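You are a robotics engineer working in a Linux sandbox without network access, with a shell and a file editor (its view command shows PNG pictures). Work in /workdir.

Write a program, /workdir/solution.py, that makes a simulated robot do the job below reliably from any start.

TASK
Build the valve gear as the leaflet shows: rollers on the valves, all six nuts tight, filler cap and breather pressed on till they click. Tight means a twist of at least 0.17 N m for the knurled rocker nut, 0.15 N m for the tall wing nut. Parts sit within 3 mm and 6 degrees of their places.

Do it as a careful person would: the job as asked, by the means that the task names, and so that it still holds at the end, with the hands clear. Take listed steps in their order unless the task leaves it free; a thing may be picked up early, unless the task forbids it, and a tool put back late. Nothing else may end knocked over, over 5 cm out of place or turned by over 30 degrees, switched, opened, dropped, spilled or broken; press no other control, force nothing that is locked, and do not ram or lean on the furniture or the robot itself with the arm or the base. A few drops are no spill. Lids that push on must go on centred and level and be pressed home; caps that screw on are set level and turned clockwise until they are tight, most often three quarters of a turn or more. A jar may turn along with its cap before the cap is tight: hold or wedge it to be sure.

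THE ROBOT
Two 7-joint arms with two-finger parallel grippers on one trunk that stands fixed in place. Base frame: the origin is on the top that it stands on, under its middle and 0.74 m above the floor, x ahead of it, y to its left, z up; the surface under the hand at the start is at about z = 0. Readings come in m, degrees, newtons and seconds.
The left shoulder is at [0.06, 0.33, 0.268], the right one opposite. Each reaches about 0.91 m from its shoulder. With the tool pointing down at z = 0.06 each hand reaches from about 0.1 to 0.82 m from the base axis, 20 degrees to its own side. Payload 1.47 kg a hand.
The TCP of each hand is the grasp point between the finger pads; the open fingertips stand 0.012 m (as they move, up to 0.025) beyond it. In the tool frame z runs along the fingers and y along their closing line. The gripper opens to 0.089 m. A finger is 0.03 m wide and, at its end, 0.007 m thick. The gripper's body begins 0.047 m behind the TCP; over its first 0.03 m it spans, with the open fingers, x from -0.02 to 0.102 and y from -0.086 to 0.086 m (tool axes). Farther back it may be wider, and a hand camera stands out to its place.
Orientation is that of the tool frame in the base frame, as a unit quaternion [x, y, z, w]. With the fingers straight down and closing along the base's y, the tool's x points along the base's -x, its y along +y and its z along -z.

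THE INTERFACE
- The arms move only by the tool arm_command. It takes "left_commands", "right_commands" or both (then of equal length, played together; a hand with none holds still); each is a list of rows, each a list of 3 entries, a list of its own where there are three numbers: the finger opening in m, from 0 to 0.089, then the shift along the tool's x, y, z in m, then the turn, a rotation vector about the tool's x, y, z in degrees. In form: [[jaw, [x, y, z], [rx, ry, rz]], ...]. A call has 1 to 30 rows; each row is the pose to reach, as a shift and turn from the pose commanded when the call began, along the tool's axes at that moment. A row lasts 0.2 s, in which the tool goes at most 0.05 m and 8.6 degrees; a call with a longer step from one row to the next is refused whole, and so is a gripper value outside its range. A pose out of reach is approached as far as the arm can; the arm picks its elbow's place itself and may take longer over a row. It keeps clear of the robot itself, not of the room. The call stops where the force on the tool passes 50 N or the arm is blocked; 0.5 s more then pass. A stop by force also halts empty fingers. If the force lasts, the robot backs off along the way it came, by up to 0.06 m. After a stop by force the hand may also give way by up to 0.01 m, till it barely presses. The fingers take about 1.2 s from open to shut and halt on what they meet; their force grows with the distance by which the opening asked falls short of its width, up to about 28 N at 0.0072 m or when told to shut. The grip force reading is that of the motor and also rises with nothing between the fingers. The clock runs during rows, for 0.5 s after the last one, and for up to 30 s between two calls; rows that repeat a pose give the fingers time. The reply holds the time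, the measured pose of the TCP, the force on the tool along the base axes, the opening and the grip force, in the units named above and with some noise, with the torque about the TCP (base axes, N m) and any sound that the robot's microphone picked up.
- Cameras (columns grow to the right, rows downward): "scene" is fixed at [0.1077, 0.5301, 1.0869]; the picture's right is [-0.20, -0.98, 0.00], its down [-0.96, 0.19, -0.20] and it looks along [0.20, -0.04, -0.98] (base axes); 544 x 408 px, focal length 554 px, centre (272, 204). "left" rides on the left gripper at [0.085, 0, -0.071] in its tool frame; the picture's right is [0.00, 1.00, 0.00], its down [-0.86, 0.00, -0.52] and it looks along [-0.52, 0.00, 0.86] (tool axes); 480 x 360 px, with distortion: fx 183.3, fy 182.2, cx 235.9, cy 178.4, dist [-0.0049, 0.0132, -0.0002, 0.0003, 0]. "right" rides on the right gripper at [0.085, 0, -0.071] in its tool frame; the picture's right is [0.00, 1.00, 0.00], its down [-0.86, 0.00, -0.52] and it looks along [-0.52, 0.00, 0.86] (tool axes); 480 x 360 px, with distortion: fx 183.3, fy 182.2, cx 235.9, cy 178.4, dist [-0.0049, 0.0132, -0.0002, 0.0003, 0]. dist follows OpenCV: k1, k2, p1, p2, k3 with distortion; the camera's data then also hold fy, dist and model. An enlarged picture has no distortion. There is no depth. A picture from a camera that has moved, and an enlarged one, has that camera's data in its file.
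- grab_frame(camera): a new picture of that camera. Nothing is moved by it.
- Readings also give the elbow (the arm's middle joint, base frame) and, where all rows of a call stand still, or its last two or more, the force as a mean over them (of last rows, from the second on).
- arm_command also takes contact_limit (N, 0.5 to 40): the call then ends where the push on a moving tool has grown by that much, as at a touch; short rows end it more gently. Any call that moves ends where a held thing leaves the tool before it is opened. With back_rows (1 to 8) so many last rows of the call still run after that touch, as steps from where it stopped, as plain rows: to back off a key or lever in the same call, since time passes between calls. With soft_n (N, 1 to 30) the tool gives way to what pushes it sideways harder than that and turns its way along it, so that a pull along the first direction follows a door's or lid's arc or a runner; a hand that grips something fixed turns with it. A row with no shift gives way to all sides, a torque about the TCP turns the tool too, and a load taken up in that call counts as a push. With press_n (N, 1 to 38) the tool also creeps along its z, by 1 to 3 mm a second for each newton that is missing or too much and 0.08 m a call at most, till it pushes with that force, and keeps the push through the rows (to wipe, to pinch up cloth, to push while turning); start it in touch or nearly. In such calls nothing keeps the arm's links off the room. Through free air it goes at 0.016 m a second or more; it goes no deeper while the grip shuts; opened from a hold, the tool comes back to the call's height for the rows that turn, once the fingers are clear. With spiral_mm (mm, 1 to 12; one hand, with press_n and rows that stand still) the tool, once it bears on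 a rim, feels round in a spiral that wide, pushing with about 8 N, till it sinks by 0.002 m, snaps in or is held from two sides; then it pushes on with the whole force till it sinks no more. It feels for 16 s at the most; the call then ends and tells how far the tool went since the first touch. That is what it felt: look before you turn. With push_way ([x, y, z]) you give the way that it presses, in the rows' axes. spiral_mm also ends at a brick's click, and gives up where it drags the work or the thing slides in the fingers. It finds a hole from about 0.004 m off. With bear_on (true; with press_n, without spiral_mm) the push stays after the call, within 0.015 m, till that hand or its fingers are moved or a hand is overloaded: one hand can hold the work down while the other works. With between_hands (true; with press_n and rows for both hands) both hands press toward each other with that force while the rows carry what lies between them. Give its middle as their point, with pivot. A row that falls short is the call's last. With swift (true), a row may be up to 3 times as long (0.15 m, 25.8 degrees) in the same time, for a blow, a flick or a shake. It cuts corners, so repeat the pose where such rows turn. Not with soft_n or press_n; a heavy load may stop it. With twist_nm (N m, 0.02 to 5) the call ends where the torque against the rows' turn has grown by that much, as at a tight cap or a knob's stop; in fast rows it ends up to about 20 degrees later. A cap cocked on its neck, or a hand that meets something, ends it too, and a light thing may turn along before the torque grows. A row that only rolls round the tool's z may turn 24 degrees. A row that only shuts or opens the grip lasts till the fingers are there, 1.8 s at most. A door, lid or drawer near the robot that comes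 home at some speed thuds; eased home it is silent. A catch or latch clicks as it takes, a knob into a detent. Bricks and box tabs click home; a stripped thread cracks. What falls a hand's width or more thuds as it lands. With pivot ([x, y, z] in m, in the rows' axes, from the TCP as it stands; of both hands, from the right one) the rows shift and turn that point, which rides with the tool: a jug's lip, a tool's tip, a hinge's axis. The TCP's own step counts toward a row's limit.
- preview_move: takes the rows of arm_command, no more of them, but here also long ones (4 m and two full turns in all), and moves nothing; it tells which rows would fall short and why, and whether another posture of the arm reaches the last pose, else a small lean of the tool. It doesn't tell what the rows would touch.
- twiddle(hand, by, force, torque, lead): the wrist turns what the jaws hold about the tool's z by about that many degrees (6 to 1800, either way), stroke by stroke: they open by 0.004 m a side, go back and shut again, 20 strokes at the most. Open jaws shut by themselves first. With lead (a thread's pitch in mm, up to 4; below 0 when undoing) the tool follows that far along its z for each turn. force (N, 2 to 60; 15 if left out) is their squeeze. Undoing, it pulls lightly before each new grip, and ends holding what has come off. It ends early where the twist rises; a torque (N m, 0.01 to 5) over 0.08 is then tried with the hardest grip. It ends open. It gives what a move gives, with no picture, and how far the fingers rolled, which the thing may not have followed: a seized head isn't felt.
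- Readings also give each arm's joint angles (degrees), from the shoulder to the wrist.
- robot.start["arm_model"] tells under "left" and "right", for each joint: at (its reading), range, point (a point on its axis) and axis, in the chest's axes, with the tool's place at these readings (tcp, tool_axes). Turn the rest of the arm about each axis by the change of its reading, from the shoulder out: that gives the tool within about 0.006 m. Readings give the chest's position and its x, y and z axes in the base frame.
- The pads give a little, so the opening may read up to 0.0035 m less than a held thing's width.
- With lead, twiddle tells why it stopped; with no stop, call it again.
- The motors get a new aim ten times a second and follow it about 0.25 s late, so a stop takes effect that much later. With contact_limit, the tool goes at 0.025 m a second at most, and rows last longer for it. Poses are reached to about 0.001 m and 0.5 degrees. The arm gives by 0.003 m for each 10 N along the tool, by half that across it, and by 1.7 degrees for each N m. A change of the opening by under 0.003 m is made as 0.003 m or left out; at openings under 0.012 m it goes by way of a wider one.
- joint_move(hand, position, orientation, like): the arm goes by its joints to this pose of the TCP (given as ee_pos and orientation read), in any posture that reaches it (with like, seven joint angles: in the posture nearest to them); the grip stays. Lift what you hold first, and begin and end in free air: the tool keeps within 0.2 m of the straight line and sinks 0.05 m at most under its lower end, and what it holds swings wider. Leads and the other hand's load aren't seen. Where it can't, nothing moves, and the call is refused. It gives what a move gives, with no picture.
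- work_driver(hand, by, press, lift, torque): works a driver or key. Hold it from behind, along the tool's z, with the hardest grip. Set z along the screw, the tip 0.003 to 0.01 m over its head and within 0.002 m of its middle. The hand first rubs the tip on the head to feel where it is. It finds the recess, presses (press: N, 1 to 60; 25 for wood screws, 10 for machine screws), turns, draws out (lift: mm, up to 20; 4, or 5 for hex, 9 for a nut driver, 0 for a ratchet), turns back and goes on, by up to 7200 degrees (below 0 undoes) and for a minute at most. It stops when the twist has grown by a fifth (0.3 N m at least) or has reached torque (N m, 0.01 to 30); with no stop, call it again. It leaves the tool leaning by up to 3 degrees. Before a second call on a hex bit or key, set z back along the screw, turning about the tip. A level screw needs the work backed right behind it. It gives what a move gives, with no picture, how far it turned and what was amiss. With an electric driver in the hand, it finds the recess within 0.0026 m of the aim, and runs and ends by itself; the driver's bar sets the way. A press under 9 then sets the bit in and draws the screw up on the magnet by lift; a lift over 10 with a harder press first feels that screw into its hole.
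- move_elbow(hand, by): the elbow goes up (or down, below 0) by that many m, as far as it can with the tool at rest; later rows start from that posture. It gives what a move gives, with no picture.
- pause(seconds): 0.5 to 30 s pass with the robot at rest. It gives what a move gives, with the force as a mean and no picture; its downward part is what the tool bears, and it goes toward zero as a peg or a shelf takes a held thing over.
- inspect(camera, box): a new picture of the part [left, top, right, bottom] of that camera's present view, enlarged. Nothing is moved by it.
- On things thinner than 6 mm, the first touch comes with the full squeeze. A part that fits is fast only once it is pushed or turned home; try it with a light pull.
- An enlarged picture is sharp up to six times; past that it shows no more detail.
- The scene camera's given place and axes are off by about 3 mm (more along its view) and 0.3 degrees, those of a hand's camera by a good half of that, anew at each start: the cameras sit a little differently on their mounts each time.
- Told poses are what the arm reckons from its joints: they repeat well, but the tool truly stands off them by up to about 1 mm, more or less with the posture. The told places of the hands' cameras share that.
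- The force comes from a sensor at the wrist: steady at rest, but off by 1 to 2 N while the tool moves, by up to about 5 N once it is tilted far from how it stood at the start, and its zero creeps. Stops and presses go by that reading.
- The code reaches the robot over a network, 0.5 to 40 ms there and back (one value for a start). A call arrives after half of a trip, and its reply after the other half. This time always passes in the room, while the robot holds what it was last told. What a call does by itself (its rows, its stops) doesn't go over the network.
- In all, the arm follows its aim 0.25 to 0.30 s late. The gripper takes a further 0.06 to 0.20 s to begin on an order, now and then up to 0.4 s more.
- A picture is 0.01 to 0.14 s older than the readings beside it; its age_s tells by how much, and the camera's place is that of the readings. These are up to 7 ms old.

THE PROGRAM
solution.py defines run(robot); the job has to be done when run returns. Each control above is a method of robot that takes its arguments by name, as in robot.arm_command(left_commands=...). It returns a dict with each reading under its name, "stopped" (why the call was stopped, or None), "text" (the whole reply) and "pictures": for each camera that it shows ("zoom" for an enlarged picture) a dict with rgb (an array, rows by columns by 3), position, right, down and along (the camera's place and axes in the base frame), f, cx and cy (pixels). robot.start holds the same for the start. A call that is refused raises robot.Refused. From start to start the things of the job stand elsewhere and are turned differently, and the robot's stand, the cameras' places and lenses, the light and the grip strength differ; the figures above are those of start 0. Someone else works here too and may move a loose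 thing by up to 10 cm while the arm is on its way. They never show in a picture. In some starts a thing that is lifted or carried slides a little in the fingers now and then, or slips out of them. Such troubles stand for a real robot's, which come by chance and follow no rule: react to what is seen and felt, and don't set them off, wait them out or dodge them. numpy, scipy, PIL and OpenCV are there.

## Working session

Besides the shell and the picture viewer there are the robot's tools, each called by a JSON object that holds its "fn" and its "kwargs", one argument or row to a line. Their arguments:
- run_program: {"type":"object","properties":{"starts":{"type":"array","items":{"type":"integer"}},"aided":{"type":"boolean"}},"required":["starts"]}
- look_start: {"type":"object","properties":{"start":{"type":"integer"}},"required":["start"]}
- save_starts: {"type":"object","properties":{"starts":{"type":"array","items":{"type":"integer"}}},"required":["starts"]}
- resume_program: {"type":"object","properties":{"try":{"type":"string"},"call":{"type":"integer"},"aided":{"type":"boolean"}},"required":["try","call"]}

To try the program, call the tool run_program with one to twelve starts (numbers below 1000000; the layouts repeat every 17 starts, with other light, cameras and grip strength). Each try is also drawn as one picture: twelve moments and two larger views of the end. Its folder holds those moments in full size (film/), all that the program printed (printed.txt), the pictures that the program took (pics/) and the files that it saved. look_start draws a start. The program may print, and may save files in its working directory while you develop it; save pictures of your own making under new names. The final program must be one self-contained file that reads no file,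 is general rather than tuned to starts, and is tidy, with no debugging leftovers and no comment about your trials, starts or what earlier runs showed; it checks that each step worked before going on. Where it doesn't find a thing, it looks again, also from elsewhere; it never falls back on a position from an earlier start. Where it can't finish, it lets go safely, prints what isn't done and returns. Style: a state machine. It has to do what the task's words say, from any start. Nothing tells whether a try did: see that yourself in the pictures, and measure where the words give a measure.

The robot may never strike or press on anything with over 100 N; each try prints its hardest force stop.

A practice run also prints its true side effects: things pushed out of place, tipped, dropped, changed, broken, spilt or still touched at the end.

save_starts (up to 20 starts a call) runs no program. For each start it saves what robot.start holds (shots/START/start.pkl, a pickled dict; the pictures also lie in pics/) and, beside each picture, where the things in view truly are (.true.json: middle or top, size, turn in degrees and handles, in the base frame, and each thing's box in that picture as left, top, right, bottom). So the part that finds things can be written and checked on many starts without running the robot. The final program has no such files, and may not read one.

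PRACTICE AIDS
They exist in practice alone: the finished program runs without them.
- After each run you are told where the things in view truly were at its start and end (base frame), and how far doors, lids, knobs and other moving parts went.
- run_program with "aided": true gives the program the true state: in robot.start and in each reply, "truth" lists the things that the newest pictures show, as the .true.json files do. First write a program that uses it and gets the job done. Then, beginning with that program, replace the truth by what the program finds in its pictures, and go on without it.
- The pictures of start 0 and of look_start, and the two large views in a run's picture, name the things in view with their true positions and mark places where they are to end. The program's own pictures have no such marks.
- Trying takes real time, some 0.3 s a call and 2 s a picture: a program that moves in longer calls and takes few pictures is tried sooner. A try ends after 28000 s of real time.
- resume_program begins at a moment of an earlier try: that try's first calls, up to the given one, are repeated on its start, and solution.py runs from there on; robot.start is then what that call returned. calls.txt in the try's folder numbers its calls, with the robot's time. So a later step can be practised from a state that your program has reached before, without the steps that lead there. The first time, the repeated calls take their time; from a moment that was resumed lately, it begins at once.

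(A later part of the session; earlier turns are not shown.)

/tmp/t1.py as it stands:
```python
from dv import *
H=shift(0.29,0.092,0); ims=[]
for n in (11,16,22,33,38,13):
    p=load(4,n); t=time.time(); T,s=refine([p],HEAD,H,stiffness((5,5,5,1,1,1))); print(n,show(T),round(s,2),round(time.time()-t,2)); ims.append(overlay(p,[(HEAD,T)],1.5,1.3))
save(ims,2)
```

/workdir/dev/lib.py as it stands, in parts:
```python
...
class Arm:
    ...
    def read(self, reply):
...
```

View /workdir/v/a.png

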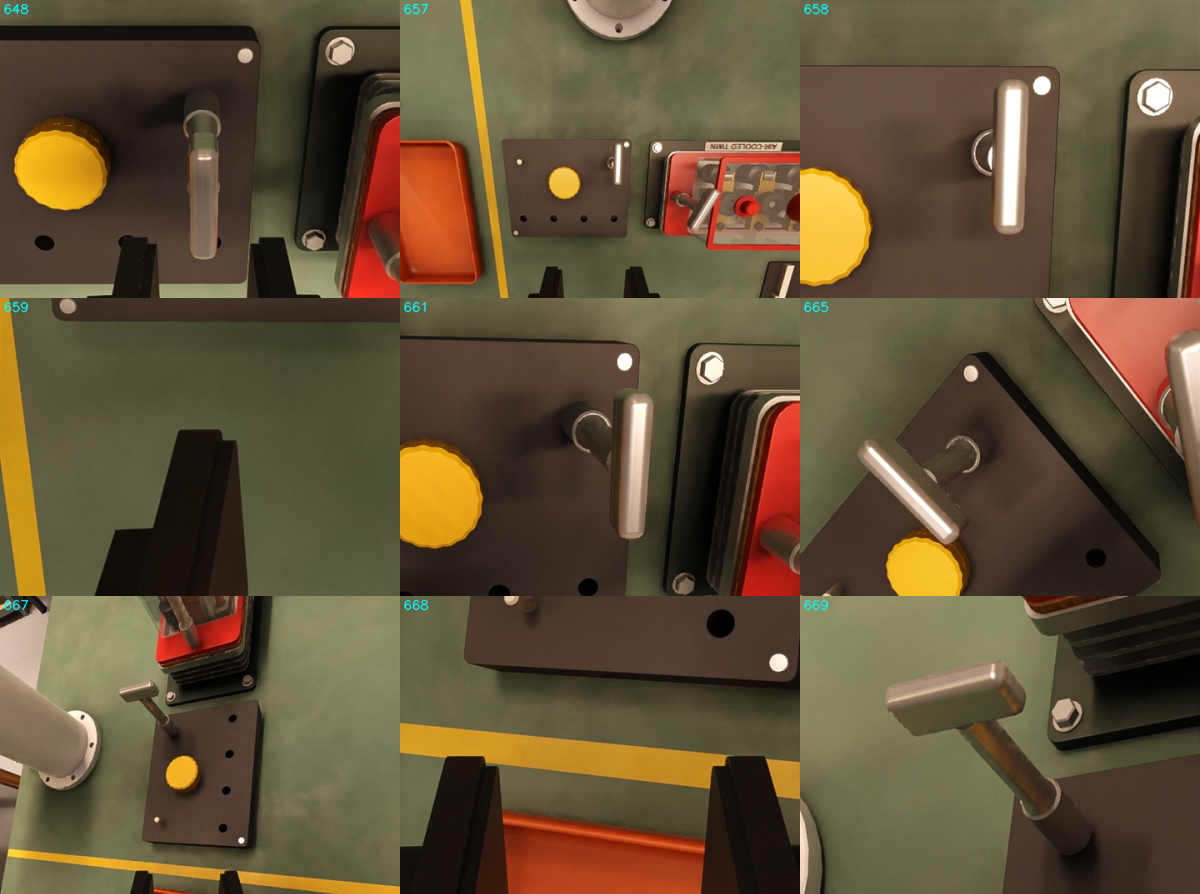

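```bash
cd /workdir; cat > /tmp/a.py <<'E'
import re,glob,collections
C=collections.defaultdict(list)
for d in sorted(glob.glob('runs/02[24]_*')):
    log=open(d+'/log.txt').read().split('\n'); lean=None; cur=None
    for l in log:
        m=re.match(r'  plan (\w+) .* G .* tilt ([\d.]+)',l)
        if m: lean=round(float(m.group(2)))
        m=re.match(r'(\d+) cpu\d+ (\w+) \d+ (.*)$',l)
        if m:
            if cur is not None: C[kind].append((lean0,d[5:],cur)); cur=None
            if m.group(2)=='FIT': cur=[]; kind=m.group(3); lean0=lean
        elif cur is not None:
            m=re.match(r'  (lowered \d|spiral_mm|turns) to ([-\d.]+)',l)
            if m: cur.append(m.group(1)[0]+m.group(2))
            if 'TROUBLE' in l: cur.append(l[8:50])
for k,v in C.items():
    print(k,len(v),'leans',collections.Counter(x[0] for x in v))
    for x in v:
        if len(x[2])>1: print('   ',x)
E
python3 /tmp/a.py; grep -h -A6 "press \|thumb" runs/024_start57/log.txt | cut -c1-200 | head -40
```

```text
pushrod 94 leans Counter({None: 48, 0: 44, 56: 2})
    (0, '024_start52', ['l33.6', 's-2.5'])
    (0, '024_start55', ['l13.8', 's-0.6'])
    (0, '024_start62', ['l35.6', 's0.1'])
    (0, '024_start62', ['l14.7', 's-0.3'])
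    (0, '024_start64', ['l14.4', 's-1.3'])
pushrod guide 36 leans Counter({None: 18, 0: 15, 11: 3})
rocker 62 leans Counter({None: 27, 0: 18, 11: 7, 22: 5, 34: 5})
    (11, '024_start59', ['l12.0', 's4.5', 't4.5', 'l11.6', 's7.5', 't7.5', 'l12.1', 's3.7', 't0.5'])
knurled nut 47 leans Counter({0: 28, None: 19})
gasket 9 leans Counter({0: 7, None: 2})
    (0, '024_start62', ['l16.8', 'l14.6'])
    (0, '024_start64', ['l15.1', 'l13.5'])
cover 11 leans Counter({0: 6, None: 5})
    (None, '022_start44', ['l19.2', 'l19.0', 'l18.6', 'l17.8', 'FIT the cover does not go home'])
    (None, '022_start44', ['l18.6', 'l17.9', 'l17.4', 'l17.3', 'FIT the cover does not go home'])
    (None, '022_start44', ['l17.2', 'l19.3', 'l18.4', 'l16.6', 'FIT the cover does not go home'])
wing nut 13 leans Counter({0: 11, None: 2})
breather 6 leans Counter({0: 5, None: 1})
    (0, '024_start52', ['l9.9', 's1.5'])
    (0, '024_start62', ['l9.7', 's1.5'])
    (0, '024_start65', ['l9.3', 's1.6'])
filler cap 7 leans Counter({0: 6, None: 1})
  press -0.2 [-9.  -0.2 14.4] snap
1944 cpu150 CHECK 2 breather
  check [829] <(290.5,340.3,119.6) yaw 14.1 tilt 0.0 m205 e0.84 t0.97> [ 0.8 -0.2  0.9] 0.0 
1944 cpu150 CHOOSE 1 
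1944 cpu150 MEASURE 1 filler cap
1944 cpu150 PLAN 1 filler cap
  plan seat (260.2,172.2,48.3) yaw -25.6 tilt 0.3v G (0.0,-0.0,27.6) yaw -30.0 tilt 0.0v w 0.0374 open 0.049 0.4
--
  press 1.8 [-4.3 -1.1 13.9] 
  thumb 22 9.8 [-9.1 -2.2 22.2] 
  thumb 29 10.2 [-7.4 -1.7 26.6] 
  thumb 36 10.4 [-9.4 -2.3 36.4] 
TROUBLE FASTEN the filler cap does not click
1984 cpu152 RECOVER 1 filler cap
1984 cpu152 CHOOSE 1 filler cap
1984 cpu152 MEASURE 1 filler cap
  examined filler cap [857, 859] <(292.2,392.9,135.5) yaw -51.2 tilt 16.0 m370 e0.60 t0.97> from (290.8,393.1,129.8) yaw 42.6 tilt 0.3
  third view 861 <(292.5,392.9,135.3) yaw -16.0 tilt 14.7 m544 e0.57 t0.97>
--
  press 1.2 [-5.7  3.1 12.2] 
  thumb 22 2.6 [-9.8  0.8 21.8] snap
2028 cpu155 CHECK 1 filler cap
  check [888] <(290.2,391.2,129.5) yaw 13.5 tilt 0.3 m173 e0.71 t0.94> [ 0.4 -1.3 -0.3] 0.4 
2028 cpu155 CHOOSE 0 
2028 cpu155 FINISH 0 
```

```bash
cd /workdir; for d in runs/01[4-9]_* runs/02[0-4]_*; do grep -h "^  press \|^  thumb\|FASTEN . filler\|FASTEN . breather" $d/log.txt 2>/dev/null | sed 's/.*FASTEN . /|/; s/^ *//' | tr '\n' ' ' | sed "s|^|$(basename $d) |; s/  */ /g"; done | sed 's/ \(0[12][0-9]_start\)/\n\1/g' | cut -c1-330; echo; awk '$1>=1958 && $1<=1985' runs/024_start57/trace.txt | cut -c1-330
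```

```text
020_start34 |breather press 15 0.7 [-5. -2.1 14.6] turn about the tool's z of: [360.0, -80.0] | chest position: [-0.0, 0.0001, 0.2678] | chest axes: [[1.0, 0.0, 0.0002], [0.0, 1.0, 0.0002], [-0.0002, -0.0002, 1.0]] ['stopped', 'text', 't', 'left_ee_pos', 'left_orientation', 'left_wrist_force', 'left_mean force', 'left_torque', '
020_start35 |breather press 15 -0.2 [-6.5 1. 15.1] he tool's z of: [250.0, -200.0] | chest position: [-0.0, -0.0002, 0.268] | chest axes: [[1.0, 0.0, 0.0002], [0.0, 1.0, 0.0002], [-0.0002, -0.0002, 1.0]] | heard: snap ['stopped', 'text', 't', 'left_ee_pos', 'left_orientation', 'left_wrist_force', 'left_mean force', 'left_torque'
020_start36 |breather press 15 0.5 [-1.1 5.9 14.4] about the tool's z of: [230.0, -130.0] | chest position: [-0.0002, 0.0, 0.2679] | chest axes: [[1.0, 0.0, 0.0001], [0.0, 1.0, 0.0], [-0.0001, 0.0, 1.0]] | heard: snap ['stopped', 'text', 't', 'left_ee_pos', 'left_orientation', 'left_wrist_force', 'left_mean force', 'left_torque'
020_start38 |breather press 15 0.6 [-4.8 -1.1 14.2] urn about the tool's z of: [200.0, -230.0] | chest position: [-0.0002, -0.0, 0.2679] | chest axes: [[1.0, 0.0, 0.0001], [0.0, 1.0, 0.0002], [-0.0001, -0.0002, 1.0]] ['stopped', 'text', 't', 'left_ee_pos', 'left_orientation', 'left_wrist_force', 'left_mean force', 'left_torque',
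020_start39 |breather press 15 0.0 [-4.6 4.1 15.3] rn about the tool's z of: [160.0, -290.0] | chest position: [0.0002, 0.0001, 0.2681] | chest axes: [[1.0, 0.0, 0.0002], [0.0, 1.0, 0.0001], [-0.0002, -0.0001, 1.0]] ['stopped', 'text', 't', 'left_ee_pos', 'left_orientation', 'left_wrist_force', 'left_mean force', 'left_torque', 
020_start40 |breather press 15 0.2 [-5.8 1. 13.3] he tool's z of: [180.0, -90.0] | chest position: [0.0001, 0.0001, 0.268] | chest axes: [[1.0, 0.0, 0.0001], [0.0, 1.0, 0.0001], [-0.0001, -0.0001, 1.0]] | heard: snap ['stopped', 'text', 't', 'left_ee_pos', 'left_orientation', 'left_wrist_force', 'left_mean force', 'left_torque',
020_start41 |breather press 15 0.4 [-3.7 -0.5 13.6] a turn about the tool's z of: [90.0, -260.0] | chest position: [0.0, 0.0001, 0.2681] | chest axes: [[1.0, 0.0, 0.0001], [0.0, 1.0, 0.0002], [-0.0001, -0.0002, 1.0]] ['stopped', 'text', 't', 'left_ee_pos', 'left_orientation', 'left_wrist_force', 'left_mean force', 'left_torque',
020_start42 |breather press 15 -0.4 [-5.5 1.7 13.6] [360.0, -80.0] | chest position: [-0.0, 0.0002, 0.2679] | chest axes: [[1.0, 0.0, 0.0001], [0.0, 1.0, 0.0001], [-0.0001, -0.0001, 1.0]] | heard: snap | stops so far: 3 ['stopped', 'text', 't', 'left_ee_pos', 'left_orientation', 'left_wrist_force', 'left_mean force', 'left_torqu
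022_start44 |breather press 0.3 [-7.7 -3.6 17. ] thumb 22 0.1 [-7.3 -1.6 21.7] snap |filler cap press 0.7 [-2. -7.7 13.6] thumb 22 2.8 [-7.2 -4.5 21.9] snap
024_start52 |breather press 1.2 [-7.3 -0.8 15.3] thumb 22 0.2 [-9.3 1.3 22.8] snap |filler cap press -1.3 [-5.2 -0.5 8.7] snap
024_start57 |breather press -0.2 [-9. -0.2 14.4] snap |filler cap press 1.8 [-4.3 -1.1 13.9] thumb 22 9.8 [-9.1 -2.2 22.2] thumb 29 10.2 [-7.4 -1.7 26.6] thumb 36 10.4 [-9.4 -2.3 36.4] |filler cap press 1.2 [-5.7 3.1 12.2] thumb 22 2.6 [-9.8 0.8 21.8] snap
024_start62 |breather press 1.0 [-6.4 0.2 14.5] thumb 22 -0.1 [-8.4 0.6 23.4] snap |filler cap press 1.0 [-4. -3.5 15.5] snap
024_start63 |breather press 0.7 [-5.4 2.4 14.8] thumb 22 -0.1 [-3.5 6.2 21.9] snap |filler cap press 0.3 [-3.8 4.4 15.9] snap
024_start65 |breather press 1.5 [-6.8 -2.6 15.1] thumb 22 -0.1 [-8.3 -3.9 22.8] snap |filler cap press 0.7 [-6.5 -3.2 13.9] snap 

1958.2 1802 l n2  (260.3,171.3,104.3) yaw -25.4 tilt 0.2v w0.0373 F[-0.7, 0.0, -0.4] T[0.01, -0.12, 0.02] q[16, -36, 26, 168, 20, 46, -2] 
1961.2 1805 l n11  (290.4,392.3,227.6) yaw 14.9 tilt 0.1v w0.0373 F[-0.1, 0.0, -0.6] T[0.02, -0.04, 0.01] q[-14, -49, -1, 156, -1, 73, 0] 
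1962.1 1806 l n2  (290.5,392.1,227.5) yaw 14.9 tilt 0.1v w0.0373 F[-0.4, 0.2, -0.5] T[-0.01, -0.08, 0.02] q[-14, -49, -1, 156, -1, 73, 0] 
1965.9 1808 l n16 {'contact_limit': 4} (290.4,392.8,172.9) yaw 14.9 tilt 0.1v w0.0373 F[-0.5, 0.2, -0.5] T[-0.02, -0.09, 0.02] q[-14, -47, -1, 164, -1, 63, 0] 
1967.2 1810 l n2  (294.0,393.4,175.0) yaw 15.0 tilt 2.8v w0.0373 F[-0.4, 0.2, -0.4] T[0.01, -0.06, 0.03] q[-14, -43, -1, 161, -1, 64, 1] 
1969.6 1812 l n11 {'contact_limit': 6} (294.2,393.4,164.6) yaw 15.0 tilt 2.8v w0.0373 F[-0.4, 0.0, -0.2] T[0.02, -0.08, 0.03] q[-14, -42, -1, 162, -1, 62, 1] stopped in row 9 (left hand): the force on the tool changed by as much as was asked; the commanded pose now lies on the row's line, as far along as the tool got
1971.2 1814 l n5 {'press_n': 15, 'push_way': [0.04758908196330974, 0.006242765545136495, 0.9988474894378208]} (295.8,393.8,162.1) yaw 14.8 tilt 2.6v w0.0373 F[-4.3, -1.1, 13.9] T[0.0, 0.14, 0.0] q[-14, -41, -1, 162, -1, 61, 1] 
1972.9 1815 l n2  (296.0,393.9,161.6) yaw 15.0 tilt 2.8v w0.0452 F[-0.2, 0.2, -0.1] T[-0.02, -0.04, 0.03] q[-14, -41, -1, 162, -1, 61, 1] 
1974.5 1816 l n5  (294.4,393.6,194.7) yaw 15.0 tilt 2.8v w0.0452 F[-0.2, 0.4, -0.1] T[-0.05, -0.04, 0.02] q[-14, -44, -1, 158, -1, 68, 1] 
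1976.0 1816 l n2  (294.4,393.6,194.6) yaw 15.0 tilt 2.8v w0.0 F[-0.2, 0.2, -0.1] T[-0.01, -0.04, 0.02] q[-14, -44, -1, 158, -1, 68, 1] 
1977.0 1817 l n2  (290.5,392.3,181.3) yaw 15.0 tilt 2.8v w0.0 F[-0.2, 0.4, -0.3] T[-0.03, -0.03, 0.03] q[-14, -44, -1, 161, -1, 66, 1] 
1978.3 1818 l n10 {'contact_limit': 4} (290.6,392.3,179.7) yaw 15.0 tilt 2.8v w0.0 F[-0.5, 0.3, 0.3] T[-0.07, -0.03, 0.03] q[-14, -44, -1, 161, -1, 66, 1] stopped in row 4 (left hand): the force on the tool changed by as much as was asked; the commanded pose now lies on the row's line, as far along as the tool got
1979.8 1820 l n5 {'press_n': 22, 'push_way': [0.04758908196330974, 0.006242765545136495, 0.9988474894378208]} (291.1,392.6,179.4) yaw 14.8 tilt 3.0v w0.0 F[-9.1, -2.2, 22.2] T[-0.21, 0.38, 0.01] q[-14, -44, -1, 161, -1, 66, 1] 
1981.4 1821 l n5 {'press_n': 29, 'push_way': [0.051563040950652284, 0.006712040648470379, 0.9986471856057345]} (292.9,392.8,179.8) yaw 14.8 tilt 2.6v w0.0 F[-7.4, -1.7, 26.6] T[-0.2, 0.42, 0.01] q[-14, -43, -1, 161, -1, 66, 1] 
1982.9 1823 l n5 {'press_n': 36, 'push_way': [0.04562016950696071, 0.005938447897475209, 0.998941206964016]} (294.7,393.3,180.0) yaw 14.8 tilt 2.5v w0.0 F[-9.4, -2.3, 36.4] T[-0.21, 0.47, 0.0] q[-14, -43, -1, 160, -1, 65, 1] 
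1984.5 1824 l n5  (290.5,392.7,202.3) yaw 15.0 tilt 2.8v w0.0 F[-0.6, 0.2, -0.1] T[0.0, -0.1, 0.03] q[-14, -45, -1, 158, -1, 70, 1] 
```

```bash
cd /workdir; for d in runs/020_* runs/021_*; do grep -h "^  press \|^  thumb\|FASTEN . filler\|FASTEN . breather\|TROUBLE" $d/log.txt 2>/dev/null | sed 's/.*FASTEN . /|/; s/^ *//' | python3 -c "
import sys,re
o=[]
for l in sys.stdin:
    m=re.match(r'((press|thumb) [^\]]*\])',l)
    o.append(m.group(1)+(' SNAP' if 'snap' in l else '') if m else l.strip()[:60])
print('$(basename $d)',re.sub(' +',' ',' '.join(o))[:420])"; done; cat dev/t1.py
```

```text
020_start34 |breather press 15 0.7 [-5. -2.1 14.6] press 25 -0.3 [-10.2 -5.3 24.9] SNAP press 35 -8.7 [-6.1 -8.5 29.5] |filler cap press 15 4.2 [-4.1 -1.3 13. ] SNAP press 25 -1.8 [-9. -4.6 22.9] press 35 -13.0 [-13.9 -8. 34.8]
020_start35 |breather press 15 -0.2 [-6.5 1. 15.1] SNAP press 25 -0.3 [-11.7 0.6 24.3] press 35 -5.7 [-10. 0.2 31.5] |filler cap press 15 3.6 [-8.7 -2.2 14.6] SNAP press 25 -5.5 [-8.6 -4.7 18.1] press 35 -13.6 [-18.1 -7.1 36.1]
020_start36 |breather press 15 0.5 [-1.1 5.9 14.4] SNAP press 25 0.5 [-3.6 11.2 25.1] press 35 -3.6 [-3. 13.9 32.8] |filler cap press 15 4.2 [-3.6 6.1 14.3] SNAP press 25 -4.8 [-3.2 3.4 18.4] press 35 -14.2 [-9.9 8.6 36.8]
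020_start37 TROUBLE PLAN no grasp reaches the breather TROUBLE PLAN no grasp reaches the breather TROUBLE PLAN no grasp reaches the breather TROUBLE PLAN no grasp reaches the breather TROUBLE PLAN no grasp reaches the breather TROUBLE PLAN no grasp reaches the breather TROUBLE PLAN no grasp reaches the breather TROUBLE PLAN no grasp reaches the breather TROUBLE PLAN no grasp reaches the breather TROUBLE PLAN no grasp reaches the
020_start38 |breather press 15 0.6 [-4.8 -1.1 14.2] press 25 -0.9 [-10.7 -3. 24. ] SNAP press 35 -11.4 [-6.7 -9.5 28.5] TROUBLE FIT the joints find no way there TROUBLE FIT the joints find no way there TROUBLE FIT the joints find no way there TROUBLE LAY_DOWN the joints find no way there TROUBLE FIT the joints find no way there TROUBLE FIT the joints find no way there TROUBLE LAY_DOWN the joints find no way there TROUBLE FIT the
020_start39 |breather press 15 0.0 [-4.6 4.1 15.3] press 25 -0.8 [-8.1 7.3 23. ] SNAP press 35 -10.8 [-13.2 6.6 29.5] |filler cap press 15 3.1 [-6.8 4.7 14.4] SNAP press 25 -5.9 [-9.6 1.1 18. ] press 35 -14.0 [-17.2 5. 37.5]
020_start40 |breather press 15 0.2 [-5.8 1. 13.3] SNAP press 25 0.1 [-12.3 1. 25.1] press 35 -6.5 [-12.5 -2.1 30.6] |filler cap press 15 4.3 [-7.4 -1.2 15.1] SNAP press 25 -6.3 [-9.2 -1.2 18. ] press 35 -13.9 [-19.1 -6.7 35.7]
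020_start41 |breather press 15 0.4 [-3.7 -0.5 13.6] press 25 -1.2 [-8.6 -0.8 22.7] SNAP press 35 -10.6 [-8.6 2.2 28.2] |filler cap press 15 2.9 [-4.3 -2.9 14. ] SNAP press 25 -1.2 [-9.1 -4.3 24.2] press 35 -15.8 [-4.2 -8.6 24.4]
020_start42 |breather press 15 -0.4 [-5.5 1.7 13.6] SNAP press 25 -0.6 [-10. 3.9 25.3] press 35 -12.4 [-10.7 -1. 27.8] |filler cap press 15 3.9 [-6.1 1.7 13.7] SNAP press 25 -8.4 [-6.2 -1.7 16.6] press 35 -17.8 [-16.3 -3. 35.5]
020_start43 TROUBLE FIT the joints find no way there TROUBLE FIT the joints find no way there TROUBLE FIT the joints find no way there TROUBLE LAY_DOWN the joints find no way there TROUBLE FIT the joints find no way there TROUBLE FIT the joints find no way there TROUBLE LAY_DOWN the joints find no way there TROUBLE FIT the joints find no way there TROUBLE FIT the joints find no way there TROUBLE LAY_DOWN the joints find no way t
020_start44 TROUBLE PICK no clear way leads there TROUBLE PICK no clear way leads there TROUBLE PICK no clear way leads there TROUBLE PICK no clear way leads there TROUBLE PICK no clear way leads there TROUBLE PICK no clear way leads there TROUBLE PICK no clear way leads there TROUBLE PICK no clear way leads there TROUBLE PICK no clear way leads there TROUBLE PICK no clear way leads there TROUBLE PICK no clear way leads there TR
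020_start45 TROUBLE FIT the joints find no way there TROUBLE FIT the joints find no way there TROUBLE FIT the joints find no way there TROUBLE LAY_DOWN there is no place to lay the cover TROUBLE FIT the joints find no way there TROUBLE FIT the joints find no way there TROUBLE LAY_DOWN there is no place to lay the cover TROUBLE FIT the joints find no way there TROUBLE FIT the joints find no way there TROUBLE LAY_DOWN there is no 
021_start34 
def run(robot):
    job = Job(robot)
    job.steps = [s for s in job.steps if s[0] in (COVERS, BREATHERS, CAPS)]
    COVERS.seats[0][2, 3] -= 0.004; BREATHERS.seats[0][2, 3] -= 0.004; CAPS.seats[0][2, 3] -= 0.004
    state = State.GET_READY
    while state is not State.CHOOSE:
        say(f"{job.arm.reply['t']:.0f} cpu{_time.process_time():.0f} {state.name}")
        state = getattr(job, state.name.lower())()
    checkpoint(job, state)
    for part in job.bench.loose(BREATHERS) + job.bench.loose(CAPS):
        pics = []
        for _ in range(4):
            try: pics.append(job.arm.look(corners(part.shape, part.T), 0.17, 0.012, pics, at=part, opening=0.04))
            except Trouble as t: say('no view', t)
        say('views', part.kind.name, part.centre.round(4).tolist(), [p.name for p in pics])
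    job.run(State.CHOOSE)
```

```bash
cd /workdir; awk '/^[0-9]+ cpu/{on=($1>345 && $1<=456)} on' runs/024_start59/log.txt | cut -c1-250 | grep -v "^  head"; grep -h "^  plan" runs/024_*/log.txt | grep move | cut -c1-150 | head -30
```

```text
352 cpu58 FASTEN 15 pushrod guide
355 cpu58 CHECK 15 pushrod guide
  check [258] <(315.9,332.4,49.3) yaw 179.9 tilt 0.7 m100 e0.83 t0.51> [ 1.  -0.4 -0.8] 0.7 [ 1.1  0.2 -0.1] yaw 180 tilt 0/0.1
355 cpu58 CHOOSE 14 
355 cpu58 MEASURE 14 rocker
  examined rocker [260, 262] <(306.5,427.3,5.6) yaw -70.2 tilt 8.8 m462 e0.68 t0.89> from (306.9,426.5,1.6) yaw -70.5 tilt 7.6
  third view 264 <(306.4,427.1,5.2) yaw -70.2 tilt 8.4 m646 e0.68 t0.92>
367 cpu62 PLAN 14 rocker
  plan seat (304.1,426.4,35.3) yaw -71.1 tilt 6.0v G (-3.9,0.0,30.0) yaw 0.0 tilt 11.2v w 0.020399999999999998 open 0.028 1.4
367 cpu63 PICK 14 rocker
  pre-grasp 267 <(306.2,426.6,5.4) yaw -70.0 tilt 8.4 m152 e0.69 t0.92> [-0.1 -0.4  0.2]
  gripped 0.0207 [0.2 0.1 0.1] [-0.5  0.5 -0.6]
  true [-0.3  1.3 -3.6] yaw -1 tilt 39/8.2
  hold 275 <(306.4,426.7,61.3) yaw -69.3 tilt 8.1 m36 e0.39 t0.47> [-0.4 -0.1 -0. ] [ 0.  -0.  -0.7] <(304.3,430.7,58.9) yaw -67.3 tilt 32.6 m171 e0.72 t0.65> [-5.1  0.8  2. ] [ -2.3 -25.6  -1.3]
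380 cpu63 FIT 14 rocker
  swing (304.1,426.3,90.8) yaw -71.1 tilt 6.0v [ 10. -39. -43. 170. -33.  41. -73.] -> (276.2,232.3,176.9) yaw -2.7 tilt 36.8v [   2.  -52.   32.  158. -171.  -37. -157.] 2
  true [-0.1  0.  -0.1] yaw -0 tilt 7/0.4
  hold 285 <(289.5,232.8,106.0) yaw -0.1 tilt 0.4 m234 e0.74 t0.91> [-0.5  0.2  0.3] [-0.  -0.   0.2] <(288.8,232.7,105.0) yaw 0.0 tilt 3.0 m244 e0.77 t0.92> [-1.7  0.4  0.7] [-0.4 -2.6 -0.1]
  lowered 0 to 12.0 [ 0.6 -1.9  0.2] [0.15, 0.21, 0.11] None
  spiral_mm to 4.5 None [ 1.2 -0.8  0.1]
  turns to 4.5 None [ 1.2 -1.   0.3]
  true [-0.8  0.8  1.1] yaw 0 tilt 7/0.3
  hold 292 <(290.8,232.4,107.2) yaw -0.1 tilt 0.3 m234 e0.73 t0.92> [ 0.  -0.2  0.3] [-0.  -0.1  0.1] <(289.7,232.3,106.4) yaw 0.1 tilt 4.3 m248 e0.78 t0.92> [-1.3 -0.1  0.3] [-0.4 -4.5 -0.1]
  lowered 1 to 11.6 [ 1.  -1.3  0.2] [0.14, 0.16, 0.1] None
  spiral_mm to 7.5 None [ 0.7 -0.7  0.1]
  turns to 7.5 None [ 0.6 -0.8  0.2]
  true [-0.4  0.8  1.6] yaw -0 tilt 7/0.2
  hold 300 <(290.0,232.3,106.6) yaw 0.3 tilt 0.2 m237 e0.74 t0.92> [-0.2 -0.   0.1] [-0.  -0.1  0. ] <(289.0,232.2,106.2) yaw 0.5 tilt 4.4 m247 e0.77 t0.92> [-1.3  0.1 -0.1] [-0.4 -4.4 -0.2]
  lowered 2 to 12.1 [ 3.7 -1.9  1.4] [0.13, 0.14, 0.09] None
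  spiral_mm to 3.7 None [-5.2 11.5  1.3]
  turns to 0.5 stopped in row 19 (left hand): the force on the tool passed its limit at 59 N (the readings are from after the stop); the commanded pose is now the measured one [ 1.7  2.9 -1.3]
456 cpu65 FASTEN 14 rocker
  plan move (325.4,191.1,82.7) yaw 104.8 tilt 0.2v G (0.0,0.0,79.8) yaw 105.0 tilt 0.0v w 0.0078 open 0.02 3.1
  plan move (325.8,230.8,82.1) yaw -66.0 tilt 0.2v G (-0.0,0.0,79.8) yaw -75.0 tilt 0.0v w 0.0078 open 0.02 3.4
  plan move (462.7,617.9,36.3) yaw -84.2 tilt 7.4v G (42.9,0.0,23.8) yaw -90.0 tilt 0.0v w 0.008199999999999999 open 0.02 5.2
  plan move (404.2,480.5,39.4) yaw 20.1 tilt 36.6v G (-26.2,-7.0,1.1) yaw -165.0 tilt 56.3 w 0.0078 open 0.03 12.7
  plan move (395.6,497.0,39.3) yaw 149.8 tilt 33.9v G (-24.0,0.0,-2.8) yaw -0.0 tilt 56.3 w 0.0078 open 0.034 9.7
  plan move (470.5,491.8,38.2) yaw -179.4 tilt 4.0v G (-23.2,0.0,74.4) yaw -13.5 tilt 90.0 w 0.0078 open 0.02 11.7
  plan move (403.6,491.0,37.2) yaw 0.0 tilt 0.1v G (-23.8,0.0,7.0) yaw 30.5 tilt 90.0v w 0.0078 open 0.02 11.7
  plan move (458.3,393.2,25.7) yaw 165.8 tilt 0.3v G (-21.8,0.0,7.0) yaw -43.2 tilt 90.0v w 0.0078 open 0.02 10.1
  plan move (132.7,227.5,30.1) yaw 83.5 tilt 33.8v G (0.0,16.2,30.0) yaw -90.0 tilt 33.8v w 0.016 open 0.028 7.1
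  plan move (186.7,633.8,35.4) yaw -59.7 tilt 4.9v G (42.9,-0.0,23.8) yaw -90.0 tilt 0.0v w 0.008199999999999999 open 0.02 5.2
  plan move (171.7,305.7,32.8) yaw -24.3 tilt 22.6v G (5.8,-5.8,32.8) yaw -45.0 tilt 22.5v w 0.022 open 0.026000000000000002 8.0
  plan move (361.7,299.6,39.5) yaw -5.9 tilt 11.1v G (7.0,-1.9,39.5) yaw -15.0 tilt 11.3v w 0.027 open 0.039 4.1
  plan move (181.5,273.5,35.3) yaw -23.3 tilt 29.4v G (-7.1,4.1,31.1) yaw 150.0 tilt 33.8v w 0.022 open 0.034 5.1
  plan move (174.9,335.2,31.1) yaw -3.9 tilt 33.7v G (7.9,0.0,31.1) yaw -0.0 tilt 33.8v w 0.022 open 0.034 5.3
  plan move (21.1,101.6,30.6) yaw 28.8 tilt 11.3v G (3.6,2.1,30.6) yaw 30.0 tilt 11.3v w 0.022 open 0.034 5.6
  plan move (15.4,103.2,30.6) yaw 118.8 tilt 11.2v G (-2.1,3.6,30.6) yaw 120.0 tilt 11.3v w 0.022 open 0.034 5.7
  plan move (375.7,462.9,29.5) yaw -0.2 tilt 0.1v G (-23.2,0.0,-11.0) yaw -0.9 tilt 90.0 w 0.0078 open 0.02 12.2
  plan move (192.9,299.4,27.0) yaw -23.7 tilt 0.0v G (-0.0,-8.0,27.0) yaw -90.0 tilt 0.0v w 0.016 open 0.037 8.2
  plan move (265.4,530.6,28.4) yaw 78.7 tilt 1.7v G (0.5,-3.0,26.0) yaw -90.0 tilt 11.3v w 0.06 open 0.07200000000000001 4.7
  plan move (182.2,365.4,39.4) yaw 49.4 tilt 33.4v G (14.1,-29.0,8.0) yaw 33.8 tilt 90.0v w 0.016 open 0.024 10.6
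  plan move (497.6,588.6,30.6) yaw 142.5 tilt 11.0v G (-3.6,2.1,30.6) yaw 150.0 tilt 11.3v w 0.022 open 0.034 4.0
  plan move (317.4,366.7,39.5) yaw -1.6 tilt 11.4v G (3.3,0.0,39.5) yaw 0.0 tilt 11.2v w 0.027 open 0.039 3.8
  plan move (423.1,468.4,32.2) yaw -4.5 tilt 0.9v G (-16.8,0.0,23.0) yaw 7.3 tilt 90.0 w 0.027 open 0.039 8.4
  plan move (445.3,460.4,37.5) yaw 20.7 tilt 35.8v G (-22.7,6.1,24.5) yaw 165.0 tilt 56.3v w 0.027 open 0.053 10.9
  plan move (449.4,459.0,38.7) yaw -156.0 tilt 26.3v G (-24.3,6.5,21.5) yaw -15.0 tilt 67.5v w 0.027 open 0.049 10.9
  plan move (443.6,446.3,30.1) yaw -116.2 tilt 21.5v G (-15.5,0.0,29.4) yaw -0.0 tilt 67.5v w 0.027 open 0.039 4.9
  plan move (325.3,250.1,83.1) yaw -72.8 tilt 0.0v G (0.0,0.0,79.8) yaw -75.0 tilt 0.0v w 0.0078 open 0.02 3.1
  plan move (325.8,290.4,81.9) yaw -148.5 tilt 0.2v G (-0.0,0.0,79.8) yaw -150.0 tilt 0.0v w 0.0078 open 0.02 3.2
  plan move (326.3,330.1,83.3) yaw -148.7 tilt 0.1v G (0.0,-0.0,79.8) yaw -150.0 tilt 0.0v w 0.0078 open 0.02 3.2
  plan move (382.4,178.2,27.0) yaw 26.9 tilt 0.2v G (-0.0,0.0,27.0) yaw -90.0 tilt 0.0v w 0.016 open 0.028 3.7
```

```bash
cd /workdir; cat > /tmp/a.py <<'E'
import re,glob,collections
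n=0
for d in sorted(glob.glob('runs/02[024]_*')):
    log=open(d+'/log.txt').read().split('\n')
    for i,l in enumerate(log):
        m=re.match(r'(\d+) cpu\d+ (\w+) \d+ (.*)$',l)
        if m: st=m.groups()
        m=re.match(r'  true \[(.*)\] yaw (\S+) tilt (\S+)/(\S+)',l)
        if m:
            n+=1; v=[float(x) for x in m.group(1).split()]; t=abs(float(m.group(3))-float(m.group(4))) if m.group(3)!='None' else 0
            t=min(t,abs(180-t))
            if (max(map(abs,v))>2.6 or t>3) and max(map(abs,v))<40:
                h=re.findall(r'm(-?\d+) (e[\d.]+) t[\d.]+> (\[.*?\]) (\[.*?\])',log[i+1])
                print(d[5:],*st,l[6:],' '.join(' '.join(x) for x in h[1:]),'vs',h[0][:2] if h else '')
print(n)
E
python3 /tmp/a.py | sed 's/  */ /g' | cut -c1-190
```

```text
022_start37 473 PICK rocker [-0.6 -1.3 1.3] yaw -1 tilt 18/9.1 236 e0.70 [-3. 0.3 -0.1] [-0.8 -8.5 0.7] vs ('146', 'e0.48')
022_start37 487 FIT rocker [-0.3 -0.7 1.5] yaw -0 tilt 9/0.2 202 e0.66 [-2.2 0.3 -0.4] [-1.1 -8.2 0.1] vs ('113', 'e0.42')
022_start39 388 FIT rocker [ 2.3 0.4 -5.1] yaw 0 tilt 2/0.2 168 e0.63 [ 1.1 -0.2 8. ] [ 0.3 -1.5 0.1] vs ('-8', 'e0.24')
022_start40 156 FIT pushrod [-2.7 -0. -0.1] yaw 4 tilt 0/0.1 89 e0.50 [21.2 0.2 2.1] [ 0.1 35.3 -0.1] vs ('70', 'e0.63')
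022_start44 1436 FIT cover [-0.9 -1.6 2. ] yaw -1 tilt 4/0.2 179 e0.27 [1.2 0.9 8.8] [-0.9 -4.2 -0.2] vs ('238', 'e0.25')
022_start44 1436 FIT cover [-1.7 -1.2 1.7] yaw -1 tilt 4/0.2 271 e0.27 [ 6. -0.7 -11.1] [ 0.8 -1.5 0.2] vs ('262', 'e0.26')
022_start44 1494 FIT cover [-2. -0.9 1.8] yaw -1 tilt 4/0.2 102 e0.23 [ 9.1 -0. -9.9] [ 0.1 -1.1 0.4] vs ('247', 'e0.26')
022_start44 1494 FIT cover [-2. -1.1 2.7] yaw -2 tilt 4/0.2 295 e0.30 [10.4 0. -4.5] [-0.3 5.8 0.4] vs ('274', 'e0.26')
022_start44 1494 FIT cover [-2.5 -1.4 2.6] yaw -3 tilt 5/0.2 127 e0.20 [ 9.4 0.5 -11. ] [-0.2 -0.3 0.2] vs ('185', 'e0.25')
022_start44 1494 FIT cover [-2.4 -0.9 3.4] yaw -4 tilt 5/0.3 126 e0.23 [ 14.4 0.2 -10.8] [-0.5 5.4 -0.6] vs ('192', 'e0.25')
022_start44 1542 FIT cover [-2.7 -1.6 2.9] yaw -3 tilt 5/0.2 359 e0.31 [11.6 0.1 -5.9] [-0.6 5.7 0.5] vs ('270', 'e0.25')
022_start44 1542 FIT cover [-1.1 -0.6 3.4] yaw -4 tilt 3/0.1 358 e0.28 [4.5 0.3 3.4] [0. 7.2 0.8] vs ('228', 'e0.21')
022_start44 1542 FIT cover [-1.8 -0.1 4.8] yaw -5 tilt 2/0.4 217 e0.24 [ 10.9 0.1 -12.4] [-0.4 4.7 0.1] vs ('315', 'e0.23')
022_start44 1542 FIT cover [-1.1 -0.6 6.3] yaw -5 tilt 0/0.1 254 e0.29 [ 7.4 1. -9.3] [-0.7 -5.2 0. ] vs ('304', 'e0.22')
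022_start44 1704 FIT wing nut [ 0.3 36.1 -17.6] yaw 177 tilt 0/0.1 89 e0.52 [-1.1 0.3 1.6] [-0.7 0.9 2.4] vs ('91', 'e0.50')
022_start44 1860 FIT wing nut [ 0.5 -37.1 -17.9] yaw -80 tilt 0/0.5 69 e0.47 [ 2.6 -0.2 -5.6] [ 0.4 -0.4 -0.2] vs ('58', 'e0.42')
024_start52 2150 FIT wing nut [ -0. 35.7 -17.4] yaw -167 tilt 0/0.2 125 e0.63 [-1.4 -0.2 1.3] [ 0.2 -0.2 0.6] vs ('123', 'e0.62')
024_start52 2318 FIT wing nut [ 0.1 -35.7 -17.6] yaw -42 tilt 0/0.1 99 e0.60 [-0.3 -0.1 1.1] [ 0.1 1.1 -0.1] vs ('96', 'e0.58')
024_start53 525 PICK knurled nut [-0.4 0.2 0.6] yaw -35 tilt 1/5.1 116 e0.80 [-2. 0.4 1.1] [-0.8 -3.5 2. ] vs ('96', 'e0.66')
024_start56 108 PICK pushrod [0.9 0.6 2.7] yaw -14 tilt 0/0.2 77 e0.60 [16.1 -0. 1.1] [ 0.7 27.5 -0.8] vs ('63', 'e0.66')
024_start56 121 FIT pushrod [1.2 0.6 3.1] yaw -15 tilt 1/0.3 106 e0.55 [19.3 -0.7 -7.3] [ 0.4 42.5 -0.5] vs ('79', 'e0.57')
024_start57 1615 FIT wing nut [ 0.1 36. -18.3] yaw 146 tilt 0/0.4 97 e0.54 [ 2. 0.1 -3.9] [-0.1 0.1 1.1] vs ('99', 'e0.54')
024_start57 1779 FIT wing nut [ -0.1 -35.1 -17.9] yaw -167 tilt 0/0.2 82 e0.51 [ 2. -0.2 -3.8] [ 0.2 -0.1 -0.3] vs ('78', 'e0.49')
024_start59 367 PICK rocker [-0.3 1.3 -3.6] yaw -1 tilt 39/8.2 171 e0.72 [-5.1 0.8 2. ] [ -2.3 -25.6 -1.3] vs ('36', 'e0.39')
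024_start59 380 FIT rocker [-0.1 0. -0.1] yaw -0 tilt 7/0.4 244 e0.77 [-1.7 0.4 0.7] [-0.4 -2.6 -0.1] vs ('234', 'e0.74')
024_start59 380 FIT rocker [-0.8 0.8 1.1] yaw 0 tilt 7/0.3 248 e0.78 [-1.3 -0.1 0.3] [-0.4 -4.5 -0.1] vs ('234', 'e0.73')
024_start59 380 FIT rocker [-0.4 0.8 1.6] yaw -0 tilt 7/0.2 247 e0.77 [-1.3 0.1 -0.1] [-0.4 -4.4 -0.2] vs ('237', 'e0.74')
024_start62 137 PICK pushrod [ 3.2 -0.2 -0. ] yaw -2 tilt 0/0.2 64 e0.55 [10.3 0.7 10.4] [-0.1 18.6 0.1] vs ('46', 'e0.57')
024_start62 150 FIT pushrod [ 2.9 -0.6 -0.1] yaw -1 tilt 1/0.4 66 e0.52 [34.2 0.7 -9.8] [-0.8 48.8 1.2] vs ('60', 'e0.53')
024_start62 434 PICK rocker [ 0.1 -0.2 -0.2] yaw 0 tilt 10/0.1 153 e0.69 [2.4 0.1 0.3] [ 0.4 10.8 -0.2] vs ('44', 'e0.39')
024_start62 1454 FIT wing nut [ -0.9 36.4 -17.4] yaw -165 tilt 0/0.3 105 e0.55 [-0.6 0.3 0.8] [-0.3 0.8 -0.2] vs ('103', 'e0.55')
024_start62 1609 FIT wing nut [ -0.7 -35.6 -17.8] yaw 10 tilt 0/0.1 112 e0.53 [-0.9 -0.1 1.8] [-0.1 1.2 -0. ] vs ('111', 'e0.54')
024_start63 1510 FIT wing nut [ 0.6 36.7 -17.1] yaw 54 tilt 0/0.2 99 e0.53 [-3.1 -0.2 6.1] [0.2 0.8 0.7] vs ('98', 'e0.54')
024_start63 1662 FIT wing nut [ 1.1 -35. -17.5] yaw -149 tilt 0/0.2 96 e0.47 [-0.7 0.7 -3.1] [-0.6 -4.4 0.3] vs ('116', 'e0.54')
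024_start64 1467 FIT wing nut [ 0.2 35.8 -18.2] yaw -21 tilt 0/0.4 119 e0.59 [-0.7 0.4 0.8] [-0.1 0.7 0.2] vs ('117', 'e0.59')
024_start65 1466 FIT wing nut [ 0.3 36.4 -17.6] yaw 15 tilt 0/0.2 97 e0.52 [ 1.1 0.5 -2.4] [-0.4 0.3 0.4] vs ('104', 'e0.55')
024_start65 1618 FIT wing nut [ 0.4 -35.3 -18. ] yaw 97 tilt 0/0.1 89 e0.56 [-1.2 -0.3 2.3] [ 0.3 1.3 -0.2] vs ('84', 'e0.53')
590
```

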